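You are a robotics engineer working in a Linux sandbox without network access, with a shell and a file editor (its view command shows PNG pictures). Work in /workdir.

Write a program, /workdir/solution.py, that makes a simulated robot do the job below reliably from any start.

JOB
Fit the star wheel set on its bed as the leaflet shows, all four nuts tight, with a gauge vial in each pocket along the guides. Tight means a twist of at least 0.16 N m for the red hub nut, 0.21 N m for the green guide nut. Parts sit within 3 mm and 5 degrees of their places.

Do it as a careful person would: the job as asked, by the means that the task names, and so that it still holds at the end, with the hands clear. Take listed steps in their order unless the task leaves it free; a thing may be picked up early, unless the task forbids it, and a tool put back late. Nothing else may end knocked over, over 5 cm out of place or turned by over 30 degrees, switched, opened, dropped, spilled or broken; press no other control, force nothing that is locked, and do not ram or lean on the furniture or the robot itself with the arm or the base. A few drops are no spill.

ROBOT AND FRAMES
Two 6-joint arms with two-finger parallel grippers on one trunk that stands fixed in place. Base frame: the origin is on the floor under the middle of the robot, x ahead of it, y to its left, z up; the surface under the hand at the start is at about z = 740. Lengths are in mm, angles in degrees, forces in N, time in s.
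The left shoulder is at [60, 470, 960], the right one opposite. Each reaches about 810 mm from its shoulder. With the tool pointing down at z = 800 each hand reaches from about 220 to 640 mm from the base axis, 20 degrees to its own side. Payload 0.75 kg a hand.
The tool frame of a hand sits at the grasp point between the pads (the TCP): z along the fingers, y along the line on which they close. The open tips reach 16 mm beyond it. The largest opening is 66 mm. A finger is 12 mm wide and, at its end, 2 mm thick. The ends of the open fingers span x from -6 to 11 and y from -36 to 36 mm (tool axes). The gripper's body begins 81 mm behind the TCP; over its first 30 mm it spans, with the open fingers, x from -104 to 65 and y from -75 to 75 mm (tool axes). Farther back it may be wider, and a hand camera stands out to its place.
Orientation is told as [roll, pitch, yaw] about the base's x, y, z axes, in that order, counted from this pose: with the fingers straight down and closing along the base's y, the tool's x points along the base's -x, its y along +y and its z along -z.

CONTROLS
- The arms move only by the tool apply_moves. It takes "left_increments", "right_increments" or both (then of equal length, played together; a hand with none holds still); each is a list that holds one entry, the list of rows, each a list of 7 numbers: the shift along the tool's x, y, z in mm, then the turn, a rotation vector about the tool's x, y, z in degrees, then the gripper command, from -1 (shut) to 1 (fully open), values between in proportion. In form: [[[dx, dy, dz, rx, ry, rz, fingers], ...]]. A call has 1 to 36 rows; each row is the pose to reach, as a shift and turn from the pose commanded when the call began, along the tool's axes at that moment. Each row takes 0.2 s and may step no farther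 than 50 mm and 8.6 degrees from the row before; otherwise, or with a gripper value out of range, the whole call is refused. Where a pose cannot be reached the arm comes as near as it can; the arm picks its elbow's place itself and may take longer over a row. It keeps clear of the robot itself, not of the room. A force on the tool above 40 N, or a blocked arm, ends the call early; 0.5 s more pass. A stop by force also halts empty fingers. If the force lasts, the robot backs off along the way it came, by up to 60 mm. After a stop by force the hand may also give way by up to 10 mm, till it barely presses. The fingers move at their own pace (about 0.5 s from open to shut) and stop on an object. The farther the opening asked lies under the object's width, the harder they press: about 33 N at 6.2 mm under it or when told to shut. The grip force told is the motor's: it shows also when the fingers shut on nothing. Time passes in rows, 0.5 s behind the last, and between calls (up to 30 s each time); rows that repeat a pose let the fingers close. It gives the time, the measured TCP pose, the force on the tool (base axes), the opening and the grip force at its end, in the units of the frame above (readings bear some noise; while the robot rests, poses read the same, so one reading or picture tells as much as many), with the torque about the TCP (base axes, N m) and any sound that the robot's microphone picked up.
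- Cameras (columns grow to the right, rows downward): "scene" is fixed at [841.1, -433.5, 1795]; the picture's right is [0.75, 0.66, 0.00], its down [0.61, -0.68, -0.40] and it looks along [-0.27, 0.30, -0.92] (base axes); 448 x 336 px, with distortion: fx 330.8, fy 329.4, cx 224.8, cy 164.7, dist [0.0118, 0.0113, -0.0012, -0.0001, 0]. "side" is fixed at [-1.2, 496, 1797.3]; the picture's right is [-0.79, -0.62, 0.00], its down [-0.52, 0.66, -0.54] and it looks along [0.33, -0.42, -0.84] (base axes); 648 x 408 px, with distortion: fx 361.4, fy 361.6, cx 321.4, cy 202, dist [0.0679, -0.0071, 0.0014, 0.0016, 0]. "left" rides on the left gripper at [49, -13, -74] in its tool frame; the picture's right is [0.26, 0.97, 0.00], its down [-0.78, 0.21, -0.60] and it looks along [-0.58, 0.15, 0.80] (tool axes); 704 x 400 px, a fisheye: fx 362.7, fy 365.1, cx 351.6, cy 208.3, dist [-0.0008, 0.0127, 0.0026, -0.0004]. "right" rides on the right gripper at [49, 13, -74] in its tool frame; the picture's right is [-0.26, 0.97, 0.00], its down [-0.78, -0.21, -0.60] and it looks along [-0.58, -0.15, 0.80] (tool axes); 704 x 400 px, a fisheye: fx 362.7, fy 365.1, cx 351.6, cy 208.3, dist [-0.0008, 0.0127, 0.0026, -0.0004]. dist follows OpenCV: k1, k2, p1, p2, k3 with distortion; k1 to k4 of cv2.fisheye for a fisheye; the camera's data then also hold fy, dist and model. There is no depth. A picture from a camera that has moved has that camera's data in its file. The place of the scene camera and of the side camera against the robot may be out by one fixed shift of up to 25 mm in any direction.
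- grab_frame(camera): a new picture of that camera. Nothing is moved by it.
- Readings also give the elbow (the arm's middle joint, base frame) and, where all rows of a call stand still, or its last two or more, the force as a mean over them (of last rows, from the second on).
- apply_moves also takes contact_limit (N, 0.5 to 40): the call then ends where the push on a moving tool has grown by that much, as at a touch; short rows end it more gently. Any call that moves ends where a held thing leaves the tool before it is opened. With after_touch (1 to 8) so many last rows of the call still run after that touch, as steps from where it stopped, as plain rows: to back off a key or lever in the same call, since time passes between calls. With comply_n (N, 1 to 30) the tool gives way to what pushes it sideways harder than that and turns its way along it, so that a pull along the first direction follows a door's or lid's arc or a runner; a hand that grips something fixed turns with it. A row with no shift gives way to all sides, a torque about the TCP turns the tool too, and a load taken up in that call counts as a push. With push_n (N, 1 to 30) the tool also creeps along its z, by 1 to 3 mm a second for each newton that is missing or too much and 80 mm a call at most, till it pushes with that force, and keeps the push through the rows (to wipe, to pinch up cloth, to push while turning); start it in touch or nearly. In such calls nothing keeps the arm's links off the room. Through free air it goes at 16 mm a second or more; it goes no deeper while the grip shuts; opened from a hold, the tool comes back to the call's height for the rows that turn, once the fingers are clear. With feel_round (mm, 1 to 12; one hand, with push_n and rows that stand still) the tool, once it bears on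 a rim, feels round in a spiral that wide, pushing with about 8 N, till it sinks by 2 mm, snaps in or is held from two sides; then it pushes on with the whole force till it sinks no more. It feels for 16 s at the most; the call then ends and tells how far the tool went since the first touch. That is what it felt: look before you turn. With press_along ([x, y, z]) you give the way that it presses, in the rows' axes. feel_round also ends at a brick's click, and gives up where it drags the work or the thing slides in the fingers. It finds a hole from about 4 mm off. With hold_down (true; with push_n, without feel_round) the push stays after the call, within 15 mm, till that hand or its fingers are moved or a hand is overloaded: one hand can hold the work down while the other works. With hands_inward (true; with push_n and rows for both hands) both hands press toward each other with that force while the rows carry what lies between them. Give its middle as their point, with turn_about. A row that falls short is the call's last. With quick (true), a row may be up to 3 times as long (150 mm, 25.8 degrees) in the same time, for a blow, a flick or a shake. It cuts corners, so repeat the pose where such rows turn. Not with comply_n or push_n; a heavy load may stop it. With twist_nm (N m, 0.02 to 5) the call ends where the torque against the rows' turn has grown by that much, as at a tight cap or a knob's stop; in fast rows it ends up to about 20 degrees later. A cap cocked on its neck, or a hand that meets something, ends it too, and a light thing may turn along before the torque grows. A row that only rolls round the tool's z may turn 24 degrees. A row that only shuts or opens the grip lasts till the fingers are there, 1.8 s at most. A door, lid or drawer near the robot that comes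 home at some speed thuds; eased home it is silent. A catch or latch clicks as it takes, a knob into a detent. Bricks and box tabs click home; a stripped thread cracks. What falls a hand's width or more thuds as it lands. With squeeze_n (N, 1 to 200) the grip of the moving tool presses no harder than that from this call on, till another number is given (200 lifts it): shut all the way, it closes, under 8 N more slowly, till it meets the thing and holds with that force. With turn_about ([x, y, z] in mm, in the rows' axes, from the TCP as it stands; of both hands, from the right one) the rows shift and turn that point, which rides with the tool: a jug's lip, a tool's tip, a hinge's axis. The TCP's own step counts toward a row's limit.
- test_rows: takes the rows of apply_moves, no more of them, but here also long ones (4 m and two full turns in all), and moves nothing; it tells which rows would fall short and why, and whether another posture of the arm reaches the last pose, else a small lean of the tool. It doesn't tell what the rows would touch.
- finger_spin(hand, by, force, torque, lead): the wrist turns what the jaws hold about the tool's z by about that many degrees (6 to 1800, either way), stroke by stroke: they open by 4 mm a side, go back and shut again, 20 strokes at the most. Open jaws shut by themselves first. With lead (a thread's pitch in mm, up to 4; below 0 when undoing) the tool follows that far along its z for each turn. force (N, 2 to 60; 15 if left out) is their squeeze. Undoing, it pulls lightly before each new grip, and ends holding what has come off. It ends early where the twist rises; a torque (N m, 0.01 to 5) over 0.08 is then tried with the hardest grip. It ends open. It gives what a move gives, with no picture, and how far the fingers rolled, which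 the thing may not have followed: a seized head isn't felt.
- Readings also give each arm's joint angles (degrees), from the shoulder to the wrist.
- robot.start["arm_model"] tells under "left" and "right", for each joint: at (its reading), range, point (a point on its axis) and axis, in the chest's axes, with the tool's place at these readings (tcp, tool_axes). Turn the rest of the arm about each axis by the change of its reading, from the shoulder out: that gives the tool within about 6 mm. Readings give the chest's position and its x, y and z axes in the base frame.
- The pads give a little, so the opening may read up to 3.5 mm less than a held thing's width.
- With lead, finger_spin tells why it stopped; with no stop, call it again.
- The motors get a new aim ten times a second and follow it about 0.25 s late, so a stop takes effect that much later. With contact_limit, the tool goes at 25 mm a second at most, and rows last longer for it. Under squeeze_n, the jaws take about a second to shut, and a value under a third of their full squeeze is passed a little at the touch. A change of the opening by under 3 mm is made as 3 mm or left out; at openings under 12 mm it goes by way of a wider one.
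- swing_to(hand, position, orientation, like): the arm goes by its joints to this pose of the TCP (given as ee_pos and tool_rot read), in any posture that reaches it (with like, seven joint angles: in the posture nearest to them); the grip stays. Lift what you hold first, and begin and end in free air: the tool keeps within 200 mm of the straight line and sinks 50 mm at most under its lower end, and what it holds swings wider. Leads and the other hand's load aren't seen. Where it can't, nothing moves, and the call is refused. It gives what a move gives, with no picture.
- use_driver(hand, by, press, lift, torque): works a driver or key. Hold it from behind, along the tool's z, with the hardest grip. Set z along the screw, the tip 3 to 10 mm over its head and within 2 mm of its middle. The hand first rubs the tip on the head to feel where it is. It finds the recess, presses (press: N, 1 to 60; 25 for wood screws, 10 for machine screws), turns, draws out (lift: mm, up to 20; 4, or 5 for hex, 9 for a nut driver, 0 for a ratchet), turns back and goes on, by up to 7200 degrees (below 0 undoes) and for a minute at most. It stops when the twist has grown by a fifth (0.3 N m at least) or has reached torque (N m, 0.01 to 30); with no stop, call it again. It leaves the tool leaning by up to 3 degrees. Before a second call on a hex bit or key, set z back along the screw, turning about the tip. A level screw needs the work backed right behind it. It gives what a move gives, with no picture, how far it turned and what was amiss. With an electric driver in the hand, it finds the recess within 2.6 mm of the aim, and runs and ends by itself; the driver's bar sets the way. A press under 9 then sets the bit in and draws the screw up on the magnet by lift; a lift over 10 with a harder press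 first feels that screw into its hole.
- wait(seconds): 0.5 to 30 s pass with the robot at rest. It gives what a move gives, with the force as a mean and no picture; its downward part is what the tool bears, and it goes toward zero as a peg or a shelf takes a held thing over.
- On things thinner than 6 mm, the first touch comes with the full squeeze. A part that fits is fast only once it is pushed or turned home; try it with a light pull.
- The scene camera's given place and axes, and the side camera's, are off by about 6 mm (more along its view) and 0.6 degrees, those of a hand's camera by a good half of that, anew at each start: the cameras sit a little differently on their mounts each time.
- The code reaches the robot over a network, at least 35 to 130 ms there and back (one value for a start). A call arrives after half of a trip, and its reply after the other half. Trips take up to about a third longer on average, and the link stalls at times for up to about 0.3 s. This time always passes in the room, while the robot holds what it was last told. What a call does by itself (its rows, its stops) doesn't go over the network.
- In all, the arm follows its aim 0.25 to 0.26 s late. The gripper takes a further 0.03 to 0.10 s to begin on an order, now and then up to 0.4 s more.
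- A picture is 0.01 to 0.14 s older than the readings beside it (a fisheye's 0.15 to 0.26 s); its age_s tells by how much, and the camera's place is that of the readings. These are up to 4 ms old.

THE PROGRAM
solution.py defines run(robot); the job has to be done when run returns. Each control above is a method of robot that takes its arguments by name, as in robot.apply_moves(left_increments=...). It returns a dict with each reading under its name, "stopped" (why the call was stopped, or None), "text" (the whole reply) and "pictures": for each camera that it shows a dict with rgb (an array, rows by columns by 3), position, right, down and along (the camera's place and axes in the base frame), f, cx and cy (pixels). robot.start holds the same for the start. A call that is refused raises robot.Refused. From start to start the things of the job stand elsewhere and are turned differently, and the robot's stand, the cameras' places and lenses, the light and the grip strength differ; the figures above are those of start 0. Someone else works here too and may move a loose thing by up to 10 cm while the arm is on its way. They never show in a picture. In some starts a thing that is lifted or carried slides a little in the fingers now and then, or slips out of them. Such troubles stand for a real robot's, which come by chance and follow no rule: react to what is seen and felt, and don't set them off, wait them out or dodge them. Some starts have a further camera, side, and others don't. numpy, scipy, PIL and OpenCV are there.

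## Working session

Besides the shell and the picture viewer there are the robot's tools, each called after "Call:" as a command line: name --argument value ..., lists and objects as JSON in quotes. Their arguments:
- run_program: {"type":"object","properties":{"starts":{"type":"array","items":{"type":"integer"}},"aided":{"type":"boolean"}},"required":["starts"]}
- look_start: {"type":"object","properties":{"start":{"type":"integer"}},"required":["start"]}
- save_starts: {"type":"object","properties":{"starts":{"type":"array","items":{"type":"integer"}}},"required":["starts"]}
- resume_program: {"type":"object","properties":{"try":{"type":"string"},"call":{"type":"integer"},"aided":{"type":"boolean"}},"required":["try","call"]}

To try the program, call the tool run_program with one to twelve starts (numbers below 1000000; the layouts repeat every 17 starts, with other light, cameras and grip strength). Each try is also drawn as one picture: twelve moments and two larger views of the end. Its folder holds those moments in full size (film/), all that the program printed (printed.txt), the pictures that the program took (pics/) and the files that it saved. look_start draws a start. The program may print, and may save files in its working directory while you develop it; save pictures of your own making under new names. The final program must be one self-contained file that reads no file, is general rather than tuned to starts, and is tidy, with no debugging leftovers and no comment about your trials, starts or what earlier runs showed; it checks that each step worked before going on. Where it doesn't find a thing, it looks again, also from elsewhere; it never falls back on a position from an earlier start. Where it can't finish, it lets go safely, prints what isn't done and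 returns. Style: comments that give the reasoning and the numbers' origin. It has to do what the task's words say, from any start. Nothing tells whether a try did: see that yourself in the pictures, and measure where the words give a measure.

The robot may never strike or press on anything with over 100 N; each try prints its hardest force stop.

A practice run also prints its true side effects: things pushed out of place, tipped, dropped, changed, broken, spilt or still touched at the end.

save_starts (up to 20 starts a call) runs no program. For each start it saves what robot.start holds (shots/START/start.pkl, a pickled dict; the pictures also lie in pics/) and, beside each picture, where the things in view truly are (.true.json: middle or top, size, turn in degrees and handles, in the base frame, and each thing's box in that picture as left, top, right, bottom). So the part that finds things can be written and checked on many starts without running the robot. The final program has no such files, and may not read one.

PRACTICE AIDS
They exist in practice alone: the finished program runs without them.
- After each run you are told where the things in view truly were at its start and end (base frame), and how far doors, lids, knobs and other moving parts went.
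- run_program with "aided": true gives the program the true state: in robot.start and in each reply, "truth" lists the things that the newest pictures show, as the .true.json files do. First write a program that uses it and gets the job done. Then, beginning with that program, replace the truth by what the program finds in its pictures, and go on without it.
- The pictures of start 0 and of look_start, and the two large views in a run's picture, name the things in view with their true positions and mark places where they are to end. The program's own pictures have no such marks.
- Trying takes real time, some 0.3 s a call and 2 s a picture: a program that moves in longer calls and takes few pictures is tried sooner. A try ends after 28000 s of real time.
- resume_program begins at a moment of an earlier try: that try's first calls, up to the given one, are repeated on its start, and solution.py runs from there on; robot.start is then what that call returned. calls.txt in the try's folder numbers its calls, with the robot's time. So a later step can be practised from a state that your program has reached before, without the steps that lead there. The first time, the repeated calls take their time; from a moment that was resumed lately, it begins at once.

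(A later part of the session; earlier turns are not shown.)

```bash
cd /workdir; cat src/90_handling.py src/80_plans.py
```

```text
# ---------------------------------------------------------------------------------------------
# Taking a part, carrying it and leaving it.
# ---------------------------------------------------------------------------------------------

RESTING = np.array([2.0, 2.0, 0.3, 0.1, 0.1, 3.0])  # how unsure a part is that was left on the table


def over(tool, place):
    """The pose straight above, at which a part that has this place is clear of everything."""
    return shifted(tool, (CLEAR - place[2, 3]) * Z)


class Handling:
    def __init__(self, world):
        self.world = world

    def travel(self, arm, tool, roll=0.0):
        """Swings to a pose, as much higher as it takes to pass over everything."""
        world, first, last = self.world, arm.read, arm.reading_for(tool, roll)
        if np.isnan(last).any():
            raise Trouble(f"a place is too far for the {arm.side} arm")
        points = hand_cloud(arm, arm.opening)[0][::3]
        if arm.held:
            points = np.vstack([points, moved(arm.held.local, arm.held.shape.edges[::10, :3])])
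        clutter = world.clutter(arm.held)
        # Leaning back by more than 20 degrees, the upper arm can meet the side wall.
        for raised in np.outer(np.clip((0, 4, 8, 14, 22), 0, max(0, min(first[1], last[1]) + 20)), np.eye(6)[1]):
            rooms = [clutter.distance(moved(arm.tool_at(read - raised), points)).min() for read in np.linspace(first, last, 25)]
            if min(rooms) > 20:
                break
        corners = (first - raised, last - raised, last) if raised.any() else (last,)
        for corner in corners:
            (arm.carry if arm.held else arm.swing)(corner)

    def park(self, arm):
        """Takes a hand up and back on its own side, out of the other's way."""
        tool = pose(arm.shoulder[:3, 3] + (280, 0, 20), tool_axes(0, 10))
        if length(arm.tool.pose()[:3, 3] - tool[:3, 3]) > 60:
            self.travel(arm, tool)

    def clear_for(self, arm):
        for other in self.world.arms:
            if other is not arm:
                self.park(other)

    def go_over(self, arm, tool, place):
        self.clear_for(arm)
        self.travel(arm, over(tool, place), arm.reading_for(tool)[3])

    def lookout(self, arm, point, distance, lean=20, swivel=0.0):
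        """The pose that points the camera at a point, leaning no more than it takes to get there."""
        tools, prices = [], []
        for more, beyond in product(range(0, 58 - lean, 6), (0, 30, 60, 100, -30, -60, -100)):
            away = max(distance, (CLEAR + 25 - point[2]) / heading(lean + more)[0])
            azimuth = arm.azimuth_to(point)
            # This far ahead of the fingers' line lies the middle of what they leave of the picture.
            tools.append(tool_for((33 - 0.3 * away, 0, away), point + beyond * heading(azimuth), azimuth + swivel, lean + more))
            prices.append(0.002 * more + 0.1 * abs(beyond))
        reads = arm.reading_for(np.array(tools))
        # For a mere look, the elbow is kept well bent.
        return tools[np.argmin(np.maximum(strain(reads), 1) + 0.1 * np.fmax(32 - reads[:, 2], 0) + prices)]

    def face(self, arm, point, distance, lean=20, swivel=0.0):
        self.clear_for(arm)
        self.travel(arm, self.lookout(arm, point, distance, lean, swivel))
        if arm.grip < OPEN and not arm.held:
            arm.set_grip(OPEN)

    def watch(self, witness, point, arm, tools):
        """Points one hand's camera at a point, clear of the other hand at these poses; tells if that worked."""
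        cloud = hand_cloud(arm, arm.opening)[0]
        busy, cloud = KDTree(np.vstack([moved(tool, cloud) for tool in tools])), hand_cloud(witness, OPEN)[0]
        for distance, swivel in product((140, 170, 200, 230), (0, 15, -15, 30, -30)):
            tool = self.lookout(witness, point, distance, swivel=swivel)
            if busy.query(moved(tool, cloud))[0].min() > 50:
                with reported():
                    witness.set_grip(OPEN)
                    self.travel(witness, tool)
                    return True
        return False

    def see_held(self, arm, slip, things=(), witnesses=()):
        """Looks at some things and at the held part, which may have slid by about slip mm.

        Tells whether that part is seen; None if it is hidden.
        """
        world, part = self.world, arm.held
        views = {each: each.look() for each in (*witnesses, arm)}
        if not arm.holds():
            raise Trouble(f"the {part.kind.name} is not in the fingers")
        for each, thing in product(views, things):
            world.observe(each, views[each], thing)
        # The pads leave it free to slide between them and to tip about the closing line.
        grasp, play = inverse(part.local), unsure(part.kind, (1, 0.1, 1, 0.3, 2, 0.5))
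        pivot = upright(*moved(grasp, PAD), azimuth_of(grasp))
        part.doubt(slip * play, pivot=pivot)
        tips = [pivot @ pose(axes=about(1, tip)) @ inverse(pivot) for tip in (0, 7, -7, 15, -15, 25, -25)]
        # Among others of its colour, a vial shows as little as 0.4 of its contour.
        share = world.observe_anew(arm, views[arm], part, 0.35, max(0.6, 0.85 * part.share), tips, 3 * play, pivot)
        part.share = max(part.share, share or 0)
        for each in witnesses:
            world.observe(each, views[each], part, 0.55)
        return None if share is None else share > 0

    def take(self, route):
        world, part, kind = self.world, route.part, route.part.kind
        arm, grasp, way = route.origin.best(route.hold)

        def goal():
            return part.pose() @ way @ grasp

        self.go_over(arm, goal(), part.pose())
        arm.set_grip(kind.width + GAPE)
        seen = False
        for approach in (afar, close_by):
            arm.glide(approach(goal()), step=20)
            view = arm.look()
            for doubt in (0.3, 3.0):
                part.stir((doubt, doubt, 0, 0, 0, doubt))
                share = world.observe(arm, view, part)
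                if share != 0:
                    break
            if share == 0 or not (share or seen or approach is afar):
                if part.parent is None:
                    world.lose(part)
                raise Trouble(f"the {kind.name} is not where it was")
            seen = bool(share)
        arm.glide(shifted(goal(), 3 * Z), step=6)
        arm.glide(goal(), fine=True)
        arm.trim(goal(), PAD, within=0.7)
        tool, place = arm.tool.pose(), part.pose() @ way
        if length(moved(tool, PAD) - moved(goal(), PAD)) > 6:
            raise Trouble(f"the {arm.side} hand does not get to the {kind.name}")
        # Closing, the fingers push the part to their middle.
        aside = moved(inverse(tool), goal()[:3, 3])[1]
        part.source, part.share = None if part.parent or part.is_upset() else tool, 0.0
        world.enter(part, arm.tool, shifted(place, -aside * tool[:3, 1]), (0.3, 0.3, 0.3, 0.3, 0.3, 2))
        arm.held = part
        arm.set_grip(0, squeeze_n=200)
        arm.glide(over(arm.tool.pose(), place))
        if not self.see_held(arm, 1.5):
            raise Trouble(f"the {kind.name} does not lie in the fingers as it should")

    def rise(self, arm):
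        """Takes the hand straight up until it, and what it holds, is clear of everything."""
        low = min(frame.pose()[2, 3] for frame in (arm.tool, arm.held) if frame) - (0 if arm.held else 25)
        if low < CLEAR - 10:
            arm.glide(shifted(arm.tool.pose(), (CLEAR - low) * Z), step=15)

    def let_go(self, arm, parent, place, sigma):
        part, arm.held = arm.held, None
        self.world.enter(part, parent, place, sigma)
        arm.set_grip(part.kind.width + GAPE)
        self.rise(arm)

    def set_down(self, arm, aim):
        """Leaves the held part on the table; aim gives the tool's pose there, but for its height."""
        part = arm.held

        def goal(height):
            lowest = moved(aim() @ part.local, part.shape.edges[:, :3])[:, 2].min()
            return shifted(aim(), (TABLE + height - lowest) * Z)

        self.go_over(arm, goal(0), pose(TABLE * Z))
        self.see_held(arm, 1.0)
        arm.glide(goal(12), step=15)
        # The table's height is known to 2 mm or so, and the arm gives as much to 4 N.
        arm.glide(goal(-2.5), step=3, fine=True)
        self.let_go(arm, None, resting(part.kind, part.pose()), RESTING)

    def relay(self, route):
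        arm, _, way = route.target.best(route.hold)
        self.set_down(arm, lambda: route.target.place @ way @ inverse(route.part.local))


# ---------------------------------------------------------------------------------------------
# Planning how a part gets to its seat.  The bed lies at the end of both arms' reach, where the
# hand has to lean far, and a part keeps the lean it was taken with.  So it may have to be put
# down on the way, to be taken anew or by the other hand.
# ---------------------------------------------------------------------------------------------

# place: in the bed's frame.  The part is threaded on at the height entry above it, and may be let
# go from the height loose down.  It may go on askew by the angles in tilts.
Seat = namedtuple("Seat", "name kind place entry loose tilts")

LEANS = (8, 18, 26, 32, 38, 44, 50, 54, 58, 62, 66)
# Against a part that lies on its side or its head; turned a quarter, the hand leans by -30 to 60 degrees.
UPSET_LEANS = (-120, -105, -90, -75, -60, 75, 90, 105, 120, 135, 150)
# Points of the pads to put on a part's middle.  Those at the very tips give reach, at a price.
PADS = (((3.3, 0, 10), 0.0), ((1, 0, 13.5), 1.5), ((0, 0, 15), 3.0), ((0, 0, 17), 7.0))
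PAD = np.array(PADS[0][0])
GAPE = 13.0  # how much wider than a part the fingers open
CLEAR = TABLE + 105  # parts are carried with their undersides above this


def grasps(kind, upset):
    """The tool's poses in a part's frame, and their prices."""
    if kind.name == "guide":
        # Taken across its width, it hangs the worse the farther from its middle that is.
        bites = [(87 * heading(angle), angle + 90 * side, 3 * heading(angle)[1] ** 2, math.radians(side * angle % 90) * 87)
                 for size in range(20, 80, 8) for angle in (size, -size) for side in (1, -1)]
    else:
        # The pads lie flat on a nut when they point 30 degrees off a lobe; lying, it offers only the other way.
        phases = {90: range(0, 90, 15), 60: [0 if upset else 30]}.get(kind.period, [0])
        bites = [(0 * Z, phase, 0, 0) for phase in phases]
    tools, prices = [], []
    for lean in LEANS + upset * UPSET_LEANS:
        for pad, price in PADS if abs(lean) >= 50 and (kind.width < 26 or upset) else PADS[:1]:
            lowest_corner = tool_axes(0, lean)[2] @ (np.array([FINGER[-1, 2], 0, FINGER[-1, 0]]) - pad)
            for spot, phase, more, behind in bites:
                tools.append(tool_for(pad, spot + max(kind.grip, kind.floor - lowest_corner) * Z, phase, lean))
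                # The nearest hole behind the fingers tells how a guide lies; the camera sees 36 mm back.
                prices.append(price + more + min(1, (lean / 70) ** 2) + 2 * (behind * heading(lean)[0] > 36))
    return np.array(tools), np.array(prices)


def drawn_back(tools, by, up):
    return shifted(tools @ pose(-by * Z), up * Z)


def close_by(tools):
    return drawn_back(tools, 20, 8)


def afar(tools):
    """Where the hand looks at what it is to take: the camera sees little below the fingers' line."""
    return drawn_back(tools, 65, 14)


class Station:
    """A place to take or leave a part, with the cost for each arm, grasp and way it may lie."""

    def __init__(self, route, place, ways, prices=0.0, taking=True):
        self.route, self.place, self.ways, self.taking = route, place, ways, taking
        places = place @ ways
        tools = places @ route.tools[:, None]
        over = shifted(tools, (CLEAR - places[:, 2, 3, None]) * Z)
        # The fingers are to point downward and to close level.
        prices = np.where((tools[..., 2, 2] < -0.1) & (np.abs(tools[..., 2, 1]) < 0.2), prices + 50 * tools[..., 2, 1] ** 2, np.inf)
        costs = []
        for arm in route.arms:
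            read = arm.reading_for(tools)
            cost = strain(read, route.leeway)
            for other in (arm.reading_for(poses, read[..., 3]) for poses in ([over, afar(tools)] if taking else [over])):
                cost = np.where(other[..., 4] * read[..., 4] > 0, np.maximum(cost, strain(other, route.leeway)), np.inf)
            costs.append(cost + prices)
        self.costs = np.array(costs).reshape(-1, len(ways))  # a row for each arm and grasp: a hold
        self.costs += route.whim * route.dice.random(self.costs.shape)
        self.checked = np.zeros(self.costs.shape, bool)

    def best(self, hold):
        """The arm, the grasp and the way the part lies that suit a hold best."""
        arm, grasp = divmod(hold, len(self.route.tools))
        return self.route.arms[arm], self.route.tools[grasp], self.ways[self.costs[hold].argmin()]

    def check(self, hold):
        """Adds the crowding to a hold's best way, which is slow; tells if that changed nothing."""
        way = self.costs[hold].argmin()
        if self.checked[hold, way]:
            return True
        arm, grasp, turned = self.best(hold)
        place = self.place @ turned
        tool = place @ grasp
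        over = shifted(tool, (CLEAR - place[2, 3]) * Z)
        tools = [tool, between(tool, over, 0.2)]
        if self.taking:
            tools += [close_by(tool), drawn_back(tool, 42, 11), afar(tool), between(afar(tool), over, 0.3)]
        points, margins = self.route.clouds[arm]
        margins = margins * (1 - 0.6 * self.route.leeway)
        crowding = self.route.clutter.crowding((points, margins), tools, [(self.route.part.kind, place)])
        if self.taking and crowding < np.inf:
            # Another thing may stand between the camera and what the fingers are to close on.
            sight = np.linspace((close_by(tool) @ arm.camera.local)[:3, 3], moved(tool, PAD), 12)
            crowding += 2 * (self.route.clutter.distance(sight, table=False).min() < 4)
        self.costs[hold, way] += crowding
        self.checked[hold, way] = True
        return crowding == 0


def turnings(period, step):
    """The turns that leave a part looking the same."""
    return np.array([upright(0, 0, 0, angle) for angle in np.arange(0, 360, period or step)])


def on_side(yaw, tilt=90):
    """The axes of a part that has tipped over this way."""
    return about(2, yaw) @ about(1, tilt)


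def resting(kind, place):
    """The pose that a part takes when it is left on the table, on its foot or on its side."""
    axis = place[:3, 2]
    level_axis = Z if tilt_of(place) < 45 else unit(axis * (1, 1, 0))
    axes = Rotation.align_vectors(level_axis, axis)[0].as_matrix() @ place[:3, :3]
    return pose((*place[:2, 3], TABLE - (kind.shape.edges[:, :3] @ axes[2]).min()), axes)


class Route:
    """The cheapest way to a seat for a part that is loose or held; an upset part is only stood up.

    A whim shakes the costs by that much, so that what has failed is not tried in the same way again.
    """

    RELAY = 7.0  # the price of putting a part down once more

    def __init__(self, world, part, seat, whim=0):
        self.world, self.part, self.arms = world, part, world.arms
        self.whim, self.dice = whim, np.random.default_rng(whim)
        self.clutter = world.clutter(part)
        self.clouds = {arm: hand_cloud(arm, part.kind.width + GAPE) for arm in self.arms}
        self.tools, prices = grasps(part.kind, part.is_upset())
        holders = [arm.held is part for arm in self.arms]
        # A part never sits in the fingers quite as planned, and is not to be put down for that.
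        self.leeway = float(any(holders))
        if any(holders):
            self.tools, prices = np.r_[self.tools, [inverse(part.local)]], np.r_[prices, np.inf]
            self.origin = None
            self.in_hand = np.where(np.outer(holders, np.isinf(prices)), 0, np.inf).ravel()
        else:
            self.origin = Station(self, part.pose(), turnings(part.kind.period, 6))
        self.prices = np.tile(prices, len(self.arms)) + whim * self.dice.random(len(self.arms) * len(prices))
        turns, stands = turnings(part.kind.period, 15), [about(2, yaw) for yaw in range(0, part.kind.period or 1, 30)]
        if part.is_upset():
            self.goal = Station(self, pose(), np.vstack([place @ turns for place in self.free_places(stands)]))
            stands = [on_side(yaw) for yaw in range(0, 360, 45)]
        else:
            self.goal = self.seat_station(seat)
        self.cost, self.hold, self.target = self.search([])
        if self.cost > self.RELAY:
            self.cost, self.hold, self.target = self.search([Station(self, place, turns) for place in self.free_places(stands)])

    def seat_station(self, seat):
        kind = seat.kind
        turns = turnings(0 if "nut" in kind.name else kind.period, 3)
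        heights = np.linspace(0, seat.loose, 1 + math.ceil(seat.loose / 5))
        ways, prices = [], []
        for tilt in seat.tilts:
            # It tilts about the fingers' closing line, and that is the same for all its grasps.
            askew = pose(axes=turn(-tilt * heading(azimuth_of(self.tools[-1]) + 90)))
            for height in heights:
                ways += list(pose(height * Z) @ turns @ askew)
                prices += [0.12 * height + 0.3 * tilt] * len(turns)
        return Station(self, self.world.bed.pose() @ seat.place, np.array(ways), np.array(prices), taking=False)

    def free_places(self, stands):
        """For the part with each of these axes, among the spots where the set was found lying."""
        kind, places = self.part.kind, []
        for (x, y), axes in product(self.world.spots(70 if len(stands) > 2 else 45), stands):
            place = resting(kind, pose((x, y, 0), axes))
            points = level(moved(place, kind.shape.edges[::12, :3])[:, :2], TABLE + 5)
            if self.world.on_table(points) and self.clutter.distance(points, table=False).min() > 18:
                places.append(place)
        return places

    def search(self, relays):
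        """The cost, the first hold and the first station of the best route by up to two relays."""
        table = np.array([station.costs.min(1) for station in relays]).reshape(-1, len(self.prices))
        while True:
            # onward[k][hold]: what is left to pay with that hold and k relays.
            onward, steps = [self.goal.costs.min(1)], []
            for _ in range(2 if relays else 0):
                retaken = table + self.prices + onward[-1]
                left = table + retaken.min(1)[:, None] + self.RELAY
                steps.append((left, retaken))
                onward.append(left.min(0))
            totals = np.array(onward) + (self.origin.costs.min(1) + self.prices if self.origin else self.in_hand)
            count, first = np.unravel_index(totals.argmin(), totals.shape)
            if np.isinf(totals.min()):
                return np.inf, None, None
            hold, stops, visited = first, [(self.origin, first)] if self.origin else [], []
            for left, retaken in steps[:count][::-1]:
                visited.append(left[:, hold].argmin())
                stops.append((relays[visited[-1]], hold))
                hold = retaken[visited[-1]].argmin()
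                stops.append((relays[visited[-1]], hold))
            if all([station.check(hold) for station, hold in stops + [(self.goal, hold)]]):
                return totals.min(), first, relays[visited[0]] if visited else self.goal
            for k in visited:
                table[k] = relays[k].costs.min(1)
```

```bash
cd /workdir; cat dev/spy.py dev/h.py dev/y7.py dev/p.py; grep -n -i "stopped" runs/054_start146/out.txt | head -20; ls runs/054_start146
```

```text
# ---- logging wrappers
def _wrap(cls,name,before=None,after=None):
    f=getattr(cls,name)
    def g(s,*a,**k):
        if before: before(s,*a,**k)
        r=f(s,*a,**k)
        if after: after(s,r,*a,**k)
        return r
    setattr(cls,name,g)
G={'W':None,'view':None,'log':[],'seat':None}
def desc(st,hold):
    arm,g,way=st.best(hold); T=st.place@way@g
    return f"{arm.side[0]} T{tilt_of(st.place@way):.0f} g{180-tilt_of(g):.0f} ({(st.place@way)[0,3]:.0f},{(st.place@way)[1,3]:.0f}) L{180-tilt_of(T):.0f} a{wrap(azimuth_of(T)-arm.azimuth_to(T[:3,3])):.0f} h{way[2,3]%740:.0f} c{st.costs[hold].min():.1f} q{np.round(arm.reading_for(T)[1:5]).astype(int).tolist()}"
def r1(v): return '['+' '.join('%.1f'%x for x in np.ravel(v))+']'
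def flush():
    if G['view']:
        arm,v,n=G['view']; say(f'   look {n}',' | '.join(G['log'])); G['log']=[]; G['view']=None
        G['snap'](arm,v,n)
        if G.get('view2'): a,v,n=G['view2']; G['view2']=None; _keep(a); G['snap'](a,v,n)
def _snap(arm,view,n,sc=1.25):
    W=G['W']; im=cv2.resize(view.rgb[...,::-1],None,fx=sc,fy=sc,interpolation=cv2.INTER_CUBIC).copy(); back=inverse(G['cam'])
    th=[(s,back@f) for s,f in G['poses']]
    for k,(s,f) in enumerate(th):
        if length(f[:3,3])>330: continue
        p,_=sighted(view,s,f,[t for j,t in enumerate(th) if j!=k and length(t[1][:3,3]-f[:3,3])<200],200)
        if len(p):
            for u,v in view.pixels(moved(f,p))[::2]: cv2.circle(im,(int(((u+.5)*sc-.5)*16),int(((v+.5)*sc-.5)*16)),10,(255,0,255),-1,cv2.LINE_AA,4)
    cv2.imwrite(f's{n:04d}.jpg',im[::-1,::-1],[cv2.IMWRITE_JPEG_QUALITY,85])
G['snap']=_snap
def _keep(arm): G['cam']=arm.camera.pose(); G['poses']=[(t.shape,t.pose()) for t in G['W'].things]
def _looked(s,v): G['view']=(s,v,s.robot.n); _keep(s)
_wrap(Arm,'look',lambda s:G.update(view2=G['view']) if G['view'] and G['view'][0] is not s and not G['log'] else flush(),_looked)
_match=World.match
def match(s,arm,view,thing,shape=None):
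    f,*sl=_match(s,arm,view,thing,shape); nm=thing.kind.name.replace(' nut','N') if hasattr(thing,'kind') else 'fingers'
    if f is not None:
        if shape is None and G.get('fits') is not None:
            back=inverse(arm.camera.pose())
            if G.get('lastview') is not view: G['lastview']=view; pickle.dump(('view',s.robot.n,cv2.imencode('.png',view.rgb)[1],np.packbits(view.blind),view.focal,view.centre,view.dist),G['fits'])
            pickle.dump(('fit',thing.kind.name,thing is arm.held,f.pose,f.support.mean(),[(o.kind.name,back@o.pose()) for o in s.things if o is not thing]),G['fits']); G['fits'].flush()
        d=gap(inverse(inverse(arm.camera.pose())@thing.pose())@f.pose,pose())
        G['log'].append(f'{nm}{"*" if thing is arm.held else "#" if thing.parent not in (None,s.bed) else ""} {f.support.mean():.2f} n{len(f.support)} x{f.state@f.state:.0f}'+(' '+r1(d) if not getattr(thing,'seat',0) or np.abs(d).max()>1 else ''))
    elif not getattr(thing,'seat',0): G['log'].append(nm+' none')
    return (f,*sl)
World.match=match
_wrap(World,'observe',None,lambda s,r,arm,*a,**k:_keep(arm))
def rel(arm):
    W=G['W']; p=arm.held; seat=G['seat']
    if p is None or seat is None: return ''
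    T=inverse(W.bed.pose()@seat.place)@p.pose()
    if length(T[:2,3])>30: return ''
    a=azimuth_of(arm.tool.pose())-yaw_of(W.bed.pose()); R=about(2,-a)
    return f'rel {r1(R@T[:3,3])} tilt {r1((R@T[:3,2])[:2]*57.3)}'+(f' yaw {wrap(yaw_of(T),p.kind.period):.1f}' if p.kind.name in('guide','wheel') else '')
def _played(s,r,*a,**k):
    x=rel(s)
    if x: say(f'     n{s.robot.n}',x,'lag %.2f'%(s.command-s.read)[1],'q1 %.1f'%s.read[1],'f',r1(s.force),'w',s.opening)
_wrap(Arm,'play',lambda *a,**k:flush(),_played)
_wrap(Arm,'_swing',lambda *a,**k:flush())
def _take(s,route): flush(); say(f'TAKE n{s.world.robot.n} t{s.world.robot.t:.0f} {route.part.kind.name} cost {route.cost:.1f} p{route.prices[route.hold]:.1f}',desc(route.origin,route.hold),'->',desc(route.target,route.hold))
def _taken(s,r,route):
    flush(); arm,grasp,way=route.origin.best(route.hold); p=route.part; A=inverse(p.local); B=grasp; R=about(2,-azimuth_of(B))
    say('  hold err',r1(R@(moved(A,PAD)-moved(B,PAD))),r1(R@gap(A,B)[3:]),'w',arm.opening,'truth',tnear(s.world,p))
_wrap(Handling,'take',_take,_taken)
_wrap(Handling,'relay',lambda s,route:say(f'PUT n{s.world.robot.n} t{s.world.robot.t:.0f}',desc(route.target,route.hold)))
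def _thread(s,H,route,seat): flush(); G['seat']=seat; say(f'THREAD n{H.world.robot.n} t{H.world.robot.t:.0f} {seat.name} entry {seat.entry:.1f}',desc(route.goal,route.hold))
def trel(s):
    W=G['W']; t=tnear(W,s.part)
    if not t or s.part.kind.name=='guide': return ''
    hub=np.array([614.4 if W.bed.pose()[0,3]>590 else 564.4,30.2,752]); d=np.array(t[0])-hub-s.seat.place[:3,3]-s.part.kind.height/2*Z
    return 'TRUE '+r1(about(2,-azimuth_of(s.arm.tool.pose()))@d)+' %s'%t[3]
def _threaded(s,r): flush(); G['seat']=None; say('  LET GO')
_wrap(Threading,'__init__',_thread); _wrap(Threading,'run',None,_threaded)
_wrap(Threading,'look',None,lambda s,r,give:(flush(),say('       >',rel(s.arm),'top %.1f'%s.height(),trel(s))))
_call0=Arm._call
def _call(s,c,**k):
    before=s.read.copy()
    try: _call0(s,c,**k)
    finally:
        t=s.robot.last.get('text','')
        if 'out of reach' in t or 'short' in t: say('  SHORT',s.robot.n,[l for l in t.split('\n') if 'reach' in l or 'short' in l])
        if G.get('moves') is not None: pickle.dump((s.robot.n,s.side,before,s.read,s.command,s.held and s.held.kind.name,s.force,s.torque,s.opening,G['seat'] is not None),G['moves']); G['moves'].flush()
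Arm._call=_call
G['moves']=open('moves.pkl','wb'); G['fits']=open('fits.pkl','wb')
def tr(W,p):
    t=tnear(W,p); return (t[1][0],t[2]) if t else (0,0)
def w2(T):
    arm=T.arm; a=azimuth_of(arm.tool.pose()); y=tr(T.world,T.nut)[1]
    return f"{r1(T.offset())} a{wrap(a-T.azimuth):.0f} ph{wrap(y-a,60):.0f} y{y:.0f} w{arm.opening} f{(about(2,-a)@arm.force)[0]:.0f} q{arm.read[1]:.1f},{arm.read[3]:.0f},{arm.read[4]:.0f}"
def _tlook(s,r,tool):
    G['log']=[x for x in G['log'] if 'N ' in x and float(x.split()[1])<.6][-1:]; x=' '.join(G['log']); G['log']=[]
    if s.offset()[2]>30: G['snap'](*G['view'])
    G['view']=None; b=tr(s.world,s.nut); say(f'  L{int(s.offset()[2]>30)} n{s.world.robot.n} t{s.world.robot.t:.0f} {b} h {s.height():.1f} ye {wrap(yaw_of(s.nut.pose())-b[1]-30,60):.0f} {r1(s.offset())} {x}')
_wrap(Tightening,'look',None,_tlook)
_wrap(Tightening,'take_stance',None,lambda s,r,*a:say(f'TIGHT n{s.world.robot.n} {s.nut.kind.name} {s.arm.side} stance',s.stance,r1(s.arm.reading_for(s.tool(s.stance[0]))),tr(s.world,s.nut)))
_wrap(Tightening,'embrace',None,lambda s,r,g:say('  EMB',w2(s)))
_wrap(Tightening,'twist',None,lambda s,r,*a:say('     sound',r))
_wrap(Arm,'follow',None,lambda s,r,*p,**k:G.get("hard") and abs(s.command-s.read)[0]>2 and say('     press',w2(G['T']),'F',r1(about(2,-G['T'].azimuth)@s.force),'lag %.1f'%(s.command-s.read)[0]))
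_wrap(Tightening,'run',lambda s:G.update(T=s,y0=tr(s.world,s.nut)[1]),lambda s,r:(G.update(T=None),say(f'  TIGHTENED t{s.world.robot.t:.0f} {s.nut.kind.name} short of stop {wrap(tr(s.world,s.nut)[1]-G["y0"]):.0f}')))
_wrap(Arm,'set_grip',lambda s,o,**k:G.get('T') and s.grip==0 and say('     end',w2(G['T'])),lambda s,r,o,**k:G.get('T') and o==0 and say('     shut',w2(G['T'])))

@contextmanager
def reported():
    try: yield
    except Trouble as e:
        flush(); G['seat']=None; G['T']=None; say('TROUBLE',G['W'].robot.n,e); print('n%d'%G['W'].robot.n,e)
_wrap(World,'lose',lambda s,t:t.kind.name!='collar' and G['log'].append('LOSE '+t.kind.name) if not G.get('spot') else None)
def _spotted(s,r,arm,view):
    G['spot']=False; new=[t for t in s.world.things if t not in G['had']]
    G['log']=G['log'][:G['nlog']]+[f'NEW {t.kind.name} {r1(t.pose()[:2,3])} {yaw_of(t.pose()):.0f} T{tilt_of(t.pose()):.0f} mid {r1(moved(t.pose(),t.kind.height/2*Z))} {tnear(s.world,t)}' for t in new]; _keep(arm)
_wrap(Survey,'spot',lambda s,a,v:G.update(spot=True,had=list(s.world.things),nlog=len(G['log'])),_spotted)
_wrap(Job,'get_bearings',None,lambda s,r:(flush(),say('BEARINGS t%.0f'%s.world.robot.t,len(s.world.things),r1(s.world.bed.pose()[:3,3]),'%.1f'%yaw_of(s.world.bed.pose()),[r1(a.joints.offsets) for a in s.world.arms]),checkpoint(s.world,'s0')))
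_wrap(Job,'inspect',None,lambda s,r,p,seat,h:(flush(),say('  INSPECT',r1(gap(p.local,seat.place)[:5]))))
_wrap(Job,'check_seat',None,lambda s,r,p,seat:(flush(),say('  SEATED t%.0f'%s.world.robot.t,seat.name,tnear(s.world,p)),'nut' in seat.name and checkpoint(s.world,'on%d'%[x.name for x in seats()].index(seat.name))))
_wrap(Job,'complete',None,lambda s,r,seat:r and checkpoint(s.world,'s%d'%(1+[x.name for x in seats()].index(seat.name))))
_wrap(Job,'review',None,lambda s,r:(flush(),say('REVIEW',[x.name for x in r])))


# ======== development harness ========
import sys,pickle,io,base64,time,traceback,zlib
np.set_printoptions(precision=2,suppress=True,linewidth=220)
OUT=open('out.txt','w',buffering=1)
def say(*a): print(*a,file=OUT)
class Proxy:
    def __init__(s,r,n=0): s.r=r; s.n=n; s.start=r.start; s.Refused=r.Refused; s.last=r.start; s.truth=r.start.get('truth'); s.t=r.start.get('t',0)
    def __getattr__(s,k):
        f=getattr(s.r,k)
        def g(**kw):
            s.n+=1; r=f(**kw); s.last=r; s.truth=r.get('truth',s.truth); s.t=r.get('t',s.t)
            for key in r:
                if 'sound' in key or 'hear' in key: say('  SOUND',s.n,key,r[key])
            if r.get('stopped'): say('  STOP',s.n,r['stopped'])
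            return r
        return g
NAMES={'star wheel':'wheel','curved guide':'guide','gauge vial':'vial','red hub nut':'red nut','green guide nut':'green nut','post spacer':'spacer','shaft collar':'collar'}
def tp(t):
    W=upright(*t['centre'][:2],t['foot_top_z'][0],t['yaw'])
    return W@upright(0,0,0,90)@pose((-42.2,0,0)) if t['name']=='curved guide' else W@upright(0,0,0,30) if 'nut' in t['name'] else W
def truths(robot):
    T=robot.truth or []
    return [t for t in (T['things'] if isinstance(T,dict) else T) if t['name'] in NAMES]
def tnear(W,thing):
    T=[t for t in truths(W.robot) if NAMES[t['name']]==thing.kind.name]
    if not T: return None
    t=min(T,key=lambda t:length(tp(t)[:3,3]-thing.pose()[:3,3])); return (t['centre'],t['foot_top_z'],t['yaw'],t['tilt'])
def snap(W,arm,view,tag,sc=1.5):
    im=cv2.resize(view.rgb[...,::-1],None,fx=sc,fy=sc,interpolation=cv2.INTER_CUBIC).copy(); back=inverse(arm.camera.pose())
    th=[(t.shape,back@t.pose()) for t in W.things]
    for k,(s,f) in enumerate(th):
        p,_=sighted(view,s,f,[t for j,t in enumerate(th) if j!=k and length(t[1][:3,3]-f[:3,3])<200],400)
        if len(p):
            for u,v in view.pixels(moved(f,p))[::2]: cv2.circle(im,(int(((u+.5)*sc-.5)*16),int(((v+.5)*sc-.5)*16)),10,(255,0,255),-1,cv2.LINE_AA,4)
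    cv2.imwrite(f's{W.robot.n:04d}_{tag}.jpg',im[::-1,::-1],[cv2.IMWRITE_JPEG_QUALITY,88])
def _named():
    d={'kind:'+k:v for k,v in KINDS.items()}; d.update({'shape:'+k:v.shape for k,v in KINDS.items()}); return d
def checkpoint(W,name,extra=None):
    W.arms[0].rest(); ids={id(v):k for k,v in _named().items()}; ids[id(W.robot)]='robot'
    class P(pickle.Pickler):
        def persistent_id(s,o): return 'class:'+o.__name__ if isinstance(o,type) and globals().get(o.__name__) is o and o.__module__==World.__module__ else ids.get(id(o))
        def reducer_override(s,o):
            if type(o).__module__==World.__module__ and not isinstance(o,type):
                return (tuple.__new__,(type(o),tuple(o))) if isinstance(o,tuple) else (object.__new__,(type(o),),o.__dict__)
            return NotImplemented
    b=io.BytesIO(); P(b).dump((W,extra)); open(f'ck_{name}_{W.robot.n}.txt','w').write(f"\nCK=({W.robot.n},'{base64.b64encode(zlib.compress(b.getvalue())).decode()}')\n"); say('checkpoint',name,W.robot.n)
def restore(robot):
    P=Proxy(robot,CK[0]); d=_named(); d['robot']=P
    class U(pickle.Unpickler):
        def persistent_load(s,k): return globals()[k[6:]] if k.startswith('class:') else d[k]
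    return U(io.BytesIO(zlib.decompress(base64.b64decode(CK[1])))).load()
def guarded(f):
    def run(robot):
        try: f(robot)
        except Exception: say(traceback.format_exc())
    return run

@guarded
def run(robot):
    if 'CK' in globals():
        W,_=restore(robot); J=Job.__new__(Job); J.world=W; J.handling=Handling(W); J.survey=Survey(J.handling); J.get_bearings=lambda:True
        for t in W.things+W.missing: t.share=0.0
        for a in W.arms: a.take(robot.start); a.in_step=False
        S=seats(); done={t.seat.name:t for t in W.things if t.seat}
        for s in S:
            if s.name in done: done[s.name].seat=s
        J.left=S[globals().get('FROM',len(done)):globals().get('TO',16)]
    else: J=Job(Proxy(robot)); J.left=J.left[:globals().get('TO',16)]
    G['W']=J.world; J.run(); flush()
FROM=1;TO=3
362:  STOP 722 stopped in row 14 (left hand): the force on the tool passed its limit at 64 N (the readings are from after the stop); the commanded pose is now the measured one
363:TROUBLE 722 the left arm was stopped: stopped in row 14 (left hand): the force on the tool passed its limit at 64 N (the readings are from after the stop); the commanded pose is now the measured one
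377:  STOP 754 stopped in row 15 (left hand): the force on the tool passed its limit at 60 N (the readings are from after the stop); the commanded pose is now the measured one
378:TROUBLE 754 the left arm was stopped: stopped in row 15 (left hand): the force on the tool passed its limit at 60 N (the readings are from after the stop); the commanded pose is now the measured one
397:  STOP 801 stopped in row 16 (left hand): the force on the tool passed its limit at 62 N (the readings are from after the stop); the commanded pose is now the measured one
398:TROUBLE 801 the left arm was stopped: stopped in row 16 (left hand): the force on the tool passed its limit at 62 N (the readings are from after the stop); the commanded pose is now the measured one
412:  STOP 836 stopped in row 5 (left hand): the force on the tool passed its limit at 58 N (the readings are from after the stop); the commanded pose is now the measured one
413:TROUBLE 836 the left arm was stopped: stopped in row 5 (left hand): the force on the tool passed its limit at 58 N (the readings are from after the stop); the commanded pose is now the measured one
424:  STOP 860 stopped in row 14 (left hand): the force on the tool passed its limit at 57 N (the readings are from after the stop); the commanded pose is now the measured one
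425:TROUBLE 860 the left arm was stopped: stopped in row 14 (left hand): the force on the tool passed its limit at 57 N (the readings are from after the stop); the commanded pose is now the measured one
431:  STOP 872 stopped in row 9 (left hand): the force on the tool passed its limit at 52 N (the readings are from after the stop); the commanded pose is now the measured one
432:TROUBLE 872 the left arm was stopped: stopped in row 9 (left hand): the force on the tool passed its limit at 52 N (the readings are from after the stop); the commanded pose is now the measured one
438:  STOP 884 stopped in row 11 (left hand): the force on the tool passed its limit at 54 N (the readings are from after the stop); the commanded pose is now the measured one
439:TROUBLE 884 the left arm was stopped: stopped in row 11 (left hand): the force on the tool passed its limit at 54 N (the readings are from after the stop); the commanded pose is now the measured one
460:  STOP 934 stopped in row 12 (left hand): the force on the tool passed its limit at 52 N (the readings are from after the stop); the commanded pose is now the measured one
461:TROUBLE 934 the left arm was stopped: stopped in row 12 (left hand): the force on the tool passed its limit at 52 N (the readings are from after the stop); the commanded pose is now the measured one
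calls.txt
ck_on10_1150.txt
ck_on11_1317.txt
ck_on8_628.txt
ck_on9_980.txt
ck_s0_82.txt
ck_s10_1103.txt
ck_s11_1279.txt
ck_s12_1435.txt
ck_s13_1482.txt
ck_s14_1527.txt
ck_s15_1585.txt
ck_s16_1628.txt
ck_s1_132.txt
ck_s2_183.txt
ck_s3_229.txt
ck_s4_312.txt
ck_s5_384.txt
ck_s6_426.txt
ck_s7_478.txt
ck_s8_522.txt
ck_s9_941.txt
film
film.png
fits.pkl
moves.pkl
out.txt
pics
printed.txt
s0004.jpg
s0007.jpg
s0010.jpg
s0013.jpg
s0016.jpg
s0019.jpg
s0023.jpg
s0026.jpg
s0029.jpg
s0032.jpg
s0035.jpg
s0038.jpg
s0041.jpg
s0044.jpg
s0047.jpg
s0050.jpg
s0053.jpg
s0056.jpg
s0059.jpg
s0063.jpg
s0066.jpg
s0069.jpg
s0072.jpg
s0075.jpg
s0078.jpg
s0081.jpg
s0086.jpg
s0091.jpg
s0094.jpg
s0101.jpg
s0104.jpg
s0107.jpg
s0110.jpg
s0113.jpg
s0116.jpg
s0119.jpg
s0122.jpg
s0125.jpg
s0131.jpg
s0136.jpg
s0141.jpg
s0144.jpg
s0151.jpg
s0154.jpg
s0157.jpg
s0161.jpg
s0164.jpg
s0167.jpg
s0173.jpg
s0176.jpg
s0182.jpg
s0187.jpg
s0192.jpg
s0195.jpg
s0202.jpg
s0207.jpg
s0210.jpg
s0213.jpg
s0216.jpg
s0219.jpg
s0222.jpg
s0228.jpg
s0232.jpg
s0237.jpg
s0240.jpg
s0251.jpg
s0254.jpg
s0262.jpg
s0267.jpg
s0270.jpg
s0281.jpg
s0286.jpg
s0291.jpg
s0293.jpg
s0297.jpg
s0299.jpg
s0302.jpg
s0304.jpg
s0311.jpg
s0316.jpg
s0321.jpg
s0324.jpg
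s0333.jpg
s0336.jpg
s0344.jpg
s0349.jpg
s0352.jpg
s0361.jpg
s0364.jpg
s0367.jpg
s0371.jpg
s0374.jpg
s0377.jpg
s0383.jpg
s0389.jpg
s0394.jpg
s0397.jpg
s0403.jpg
s0406.jpg
s0409.jpg
s0413.jpg
s0416.jpg
s0419.jpg
s0425.jpg
s0430.jpg
s0435.jpg
s0438.jpg
s0449.jpg
s0452.jpg
s0455.jpg
s0459.jpg
s0462.jpg
s0468.jpg
s0471.jpg
s0477.jpg
s0482.jpg
s0487.jpg
s0490.jpg
s0498.jpg
s0503.jpg
s0506.jpg
s0509.jpg
s0512.jpg
s0515.jpg
s0521.jpg
s0526.jpg
s0531.jpg
s0534.jpg
s0540.jpg
s0543.jpg
s0547.jpg
s0556.jpg
s0561.jpg
s0564.jpg
s0570.jpg
s0573.jpg
s0577.jpg
s0586.jpg
s0591.jpg
s0594.jpg
s0602.jpg
s0607.jpg
s0612.jpg
s0614.jpg
s0618.jpg
s0620.jpg
s0627.jpg
s0633.jpg
s0715.jpg
s0728.jpg
s0738.jpg
s0748.jpg
s0760.jpg
s0771.jpg
s0782.jpg
s0792.jpg
s0807.jpg
s0817.jpg
s0827.jpg
s0842.jpg
s0854.jpg
s0866.jpg
s0878.jpg
s0890.jpg
s0904.jpg
s0915.jpg
s0926.jpg
s0940.jpg
s0945.jpg
s0950.jpg
s0953.jpg
s0961.jpg
s0964.jpg
s0967.jpg
s0970.jpg
s0973.jpg
s0979.jpg
s0985.jpg
s1062.jpg
s1072.jpg
s1082.jpg
s1092.jpg
s1102.jpg
s1107.jpg
s1112.jpg
s1115.jpg
s1126.jpg
s1129.jpg
s1134.jpg
s1136.jpg
s1140.jpg
s1142.jpg
s1149.jpg
s1156.jpg
s1228.jpg
s1238.jpg
s1248.jpg
s1258.jpg
s1268.jpg
s1278.jpg
s1283.jpg
s1288.jpg
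s1291.jpg
s1299.jpg
s1302.jpg
s1305.jpg
s1308.jpg
s1316.jpg
s1323.jpg
s1402.jpg
s1413.jpg
s1423.jpg
s1434.jpg
s1439.jpg
s1444.jpg
s1447.jpg
s1453.jpg
s1458.jpg
s1461.jpg
s1464.jpg
s1467.jpg
s1470.jpg
s1473.jpg
s1481.jpg
s1487.jpg
s1492.jpg
s1495.jpg
s1506.jpg
s1509.jpg
s1512.jpg
s1515.jpg
s1518.jpg
s1526.jpg
s1532.jpg
s1537.jpg
s1540.jpg
s1548.jpg
s1553.jpg
s1556.jpg
s1559.jpg
s1562.jpg
s1565.jpg
s1572.jpg
s1578.jpg
s1584.jpg
s1589.jpg
s1594.jpg
s1597.jpg
s1604.jpg
s1609.jpg
s1612.jpg
s1615.jpg
s1618.jpg
s1621.jpg
s1627.jpg
s1632.jpg
solution.py
```

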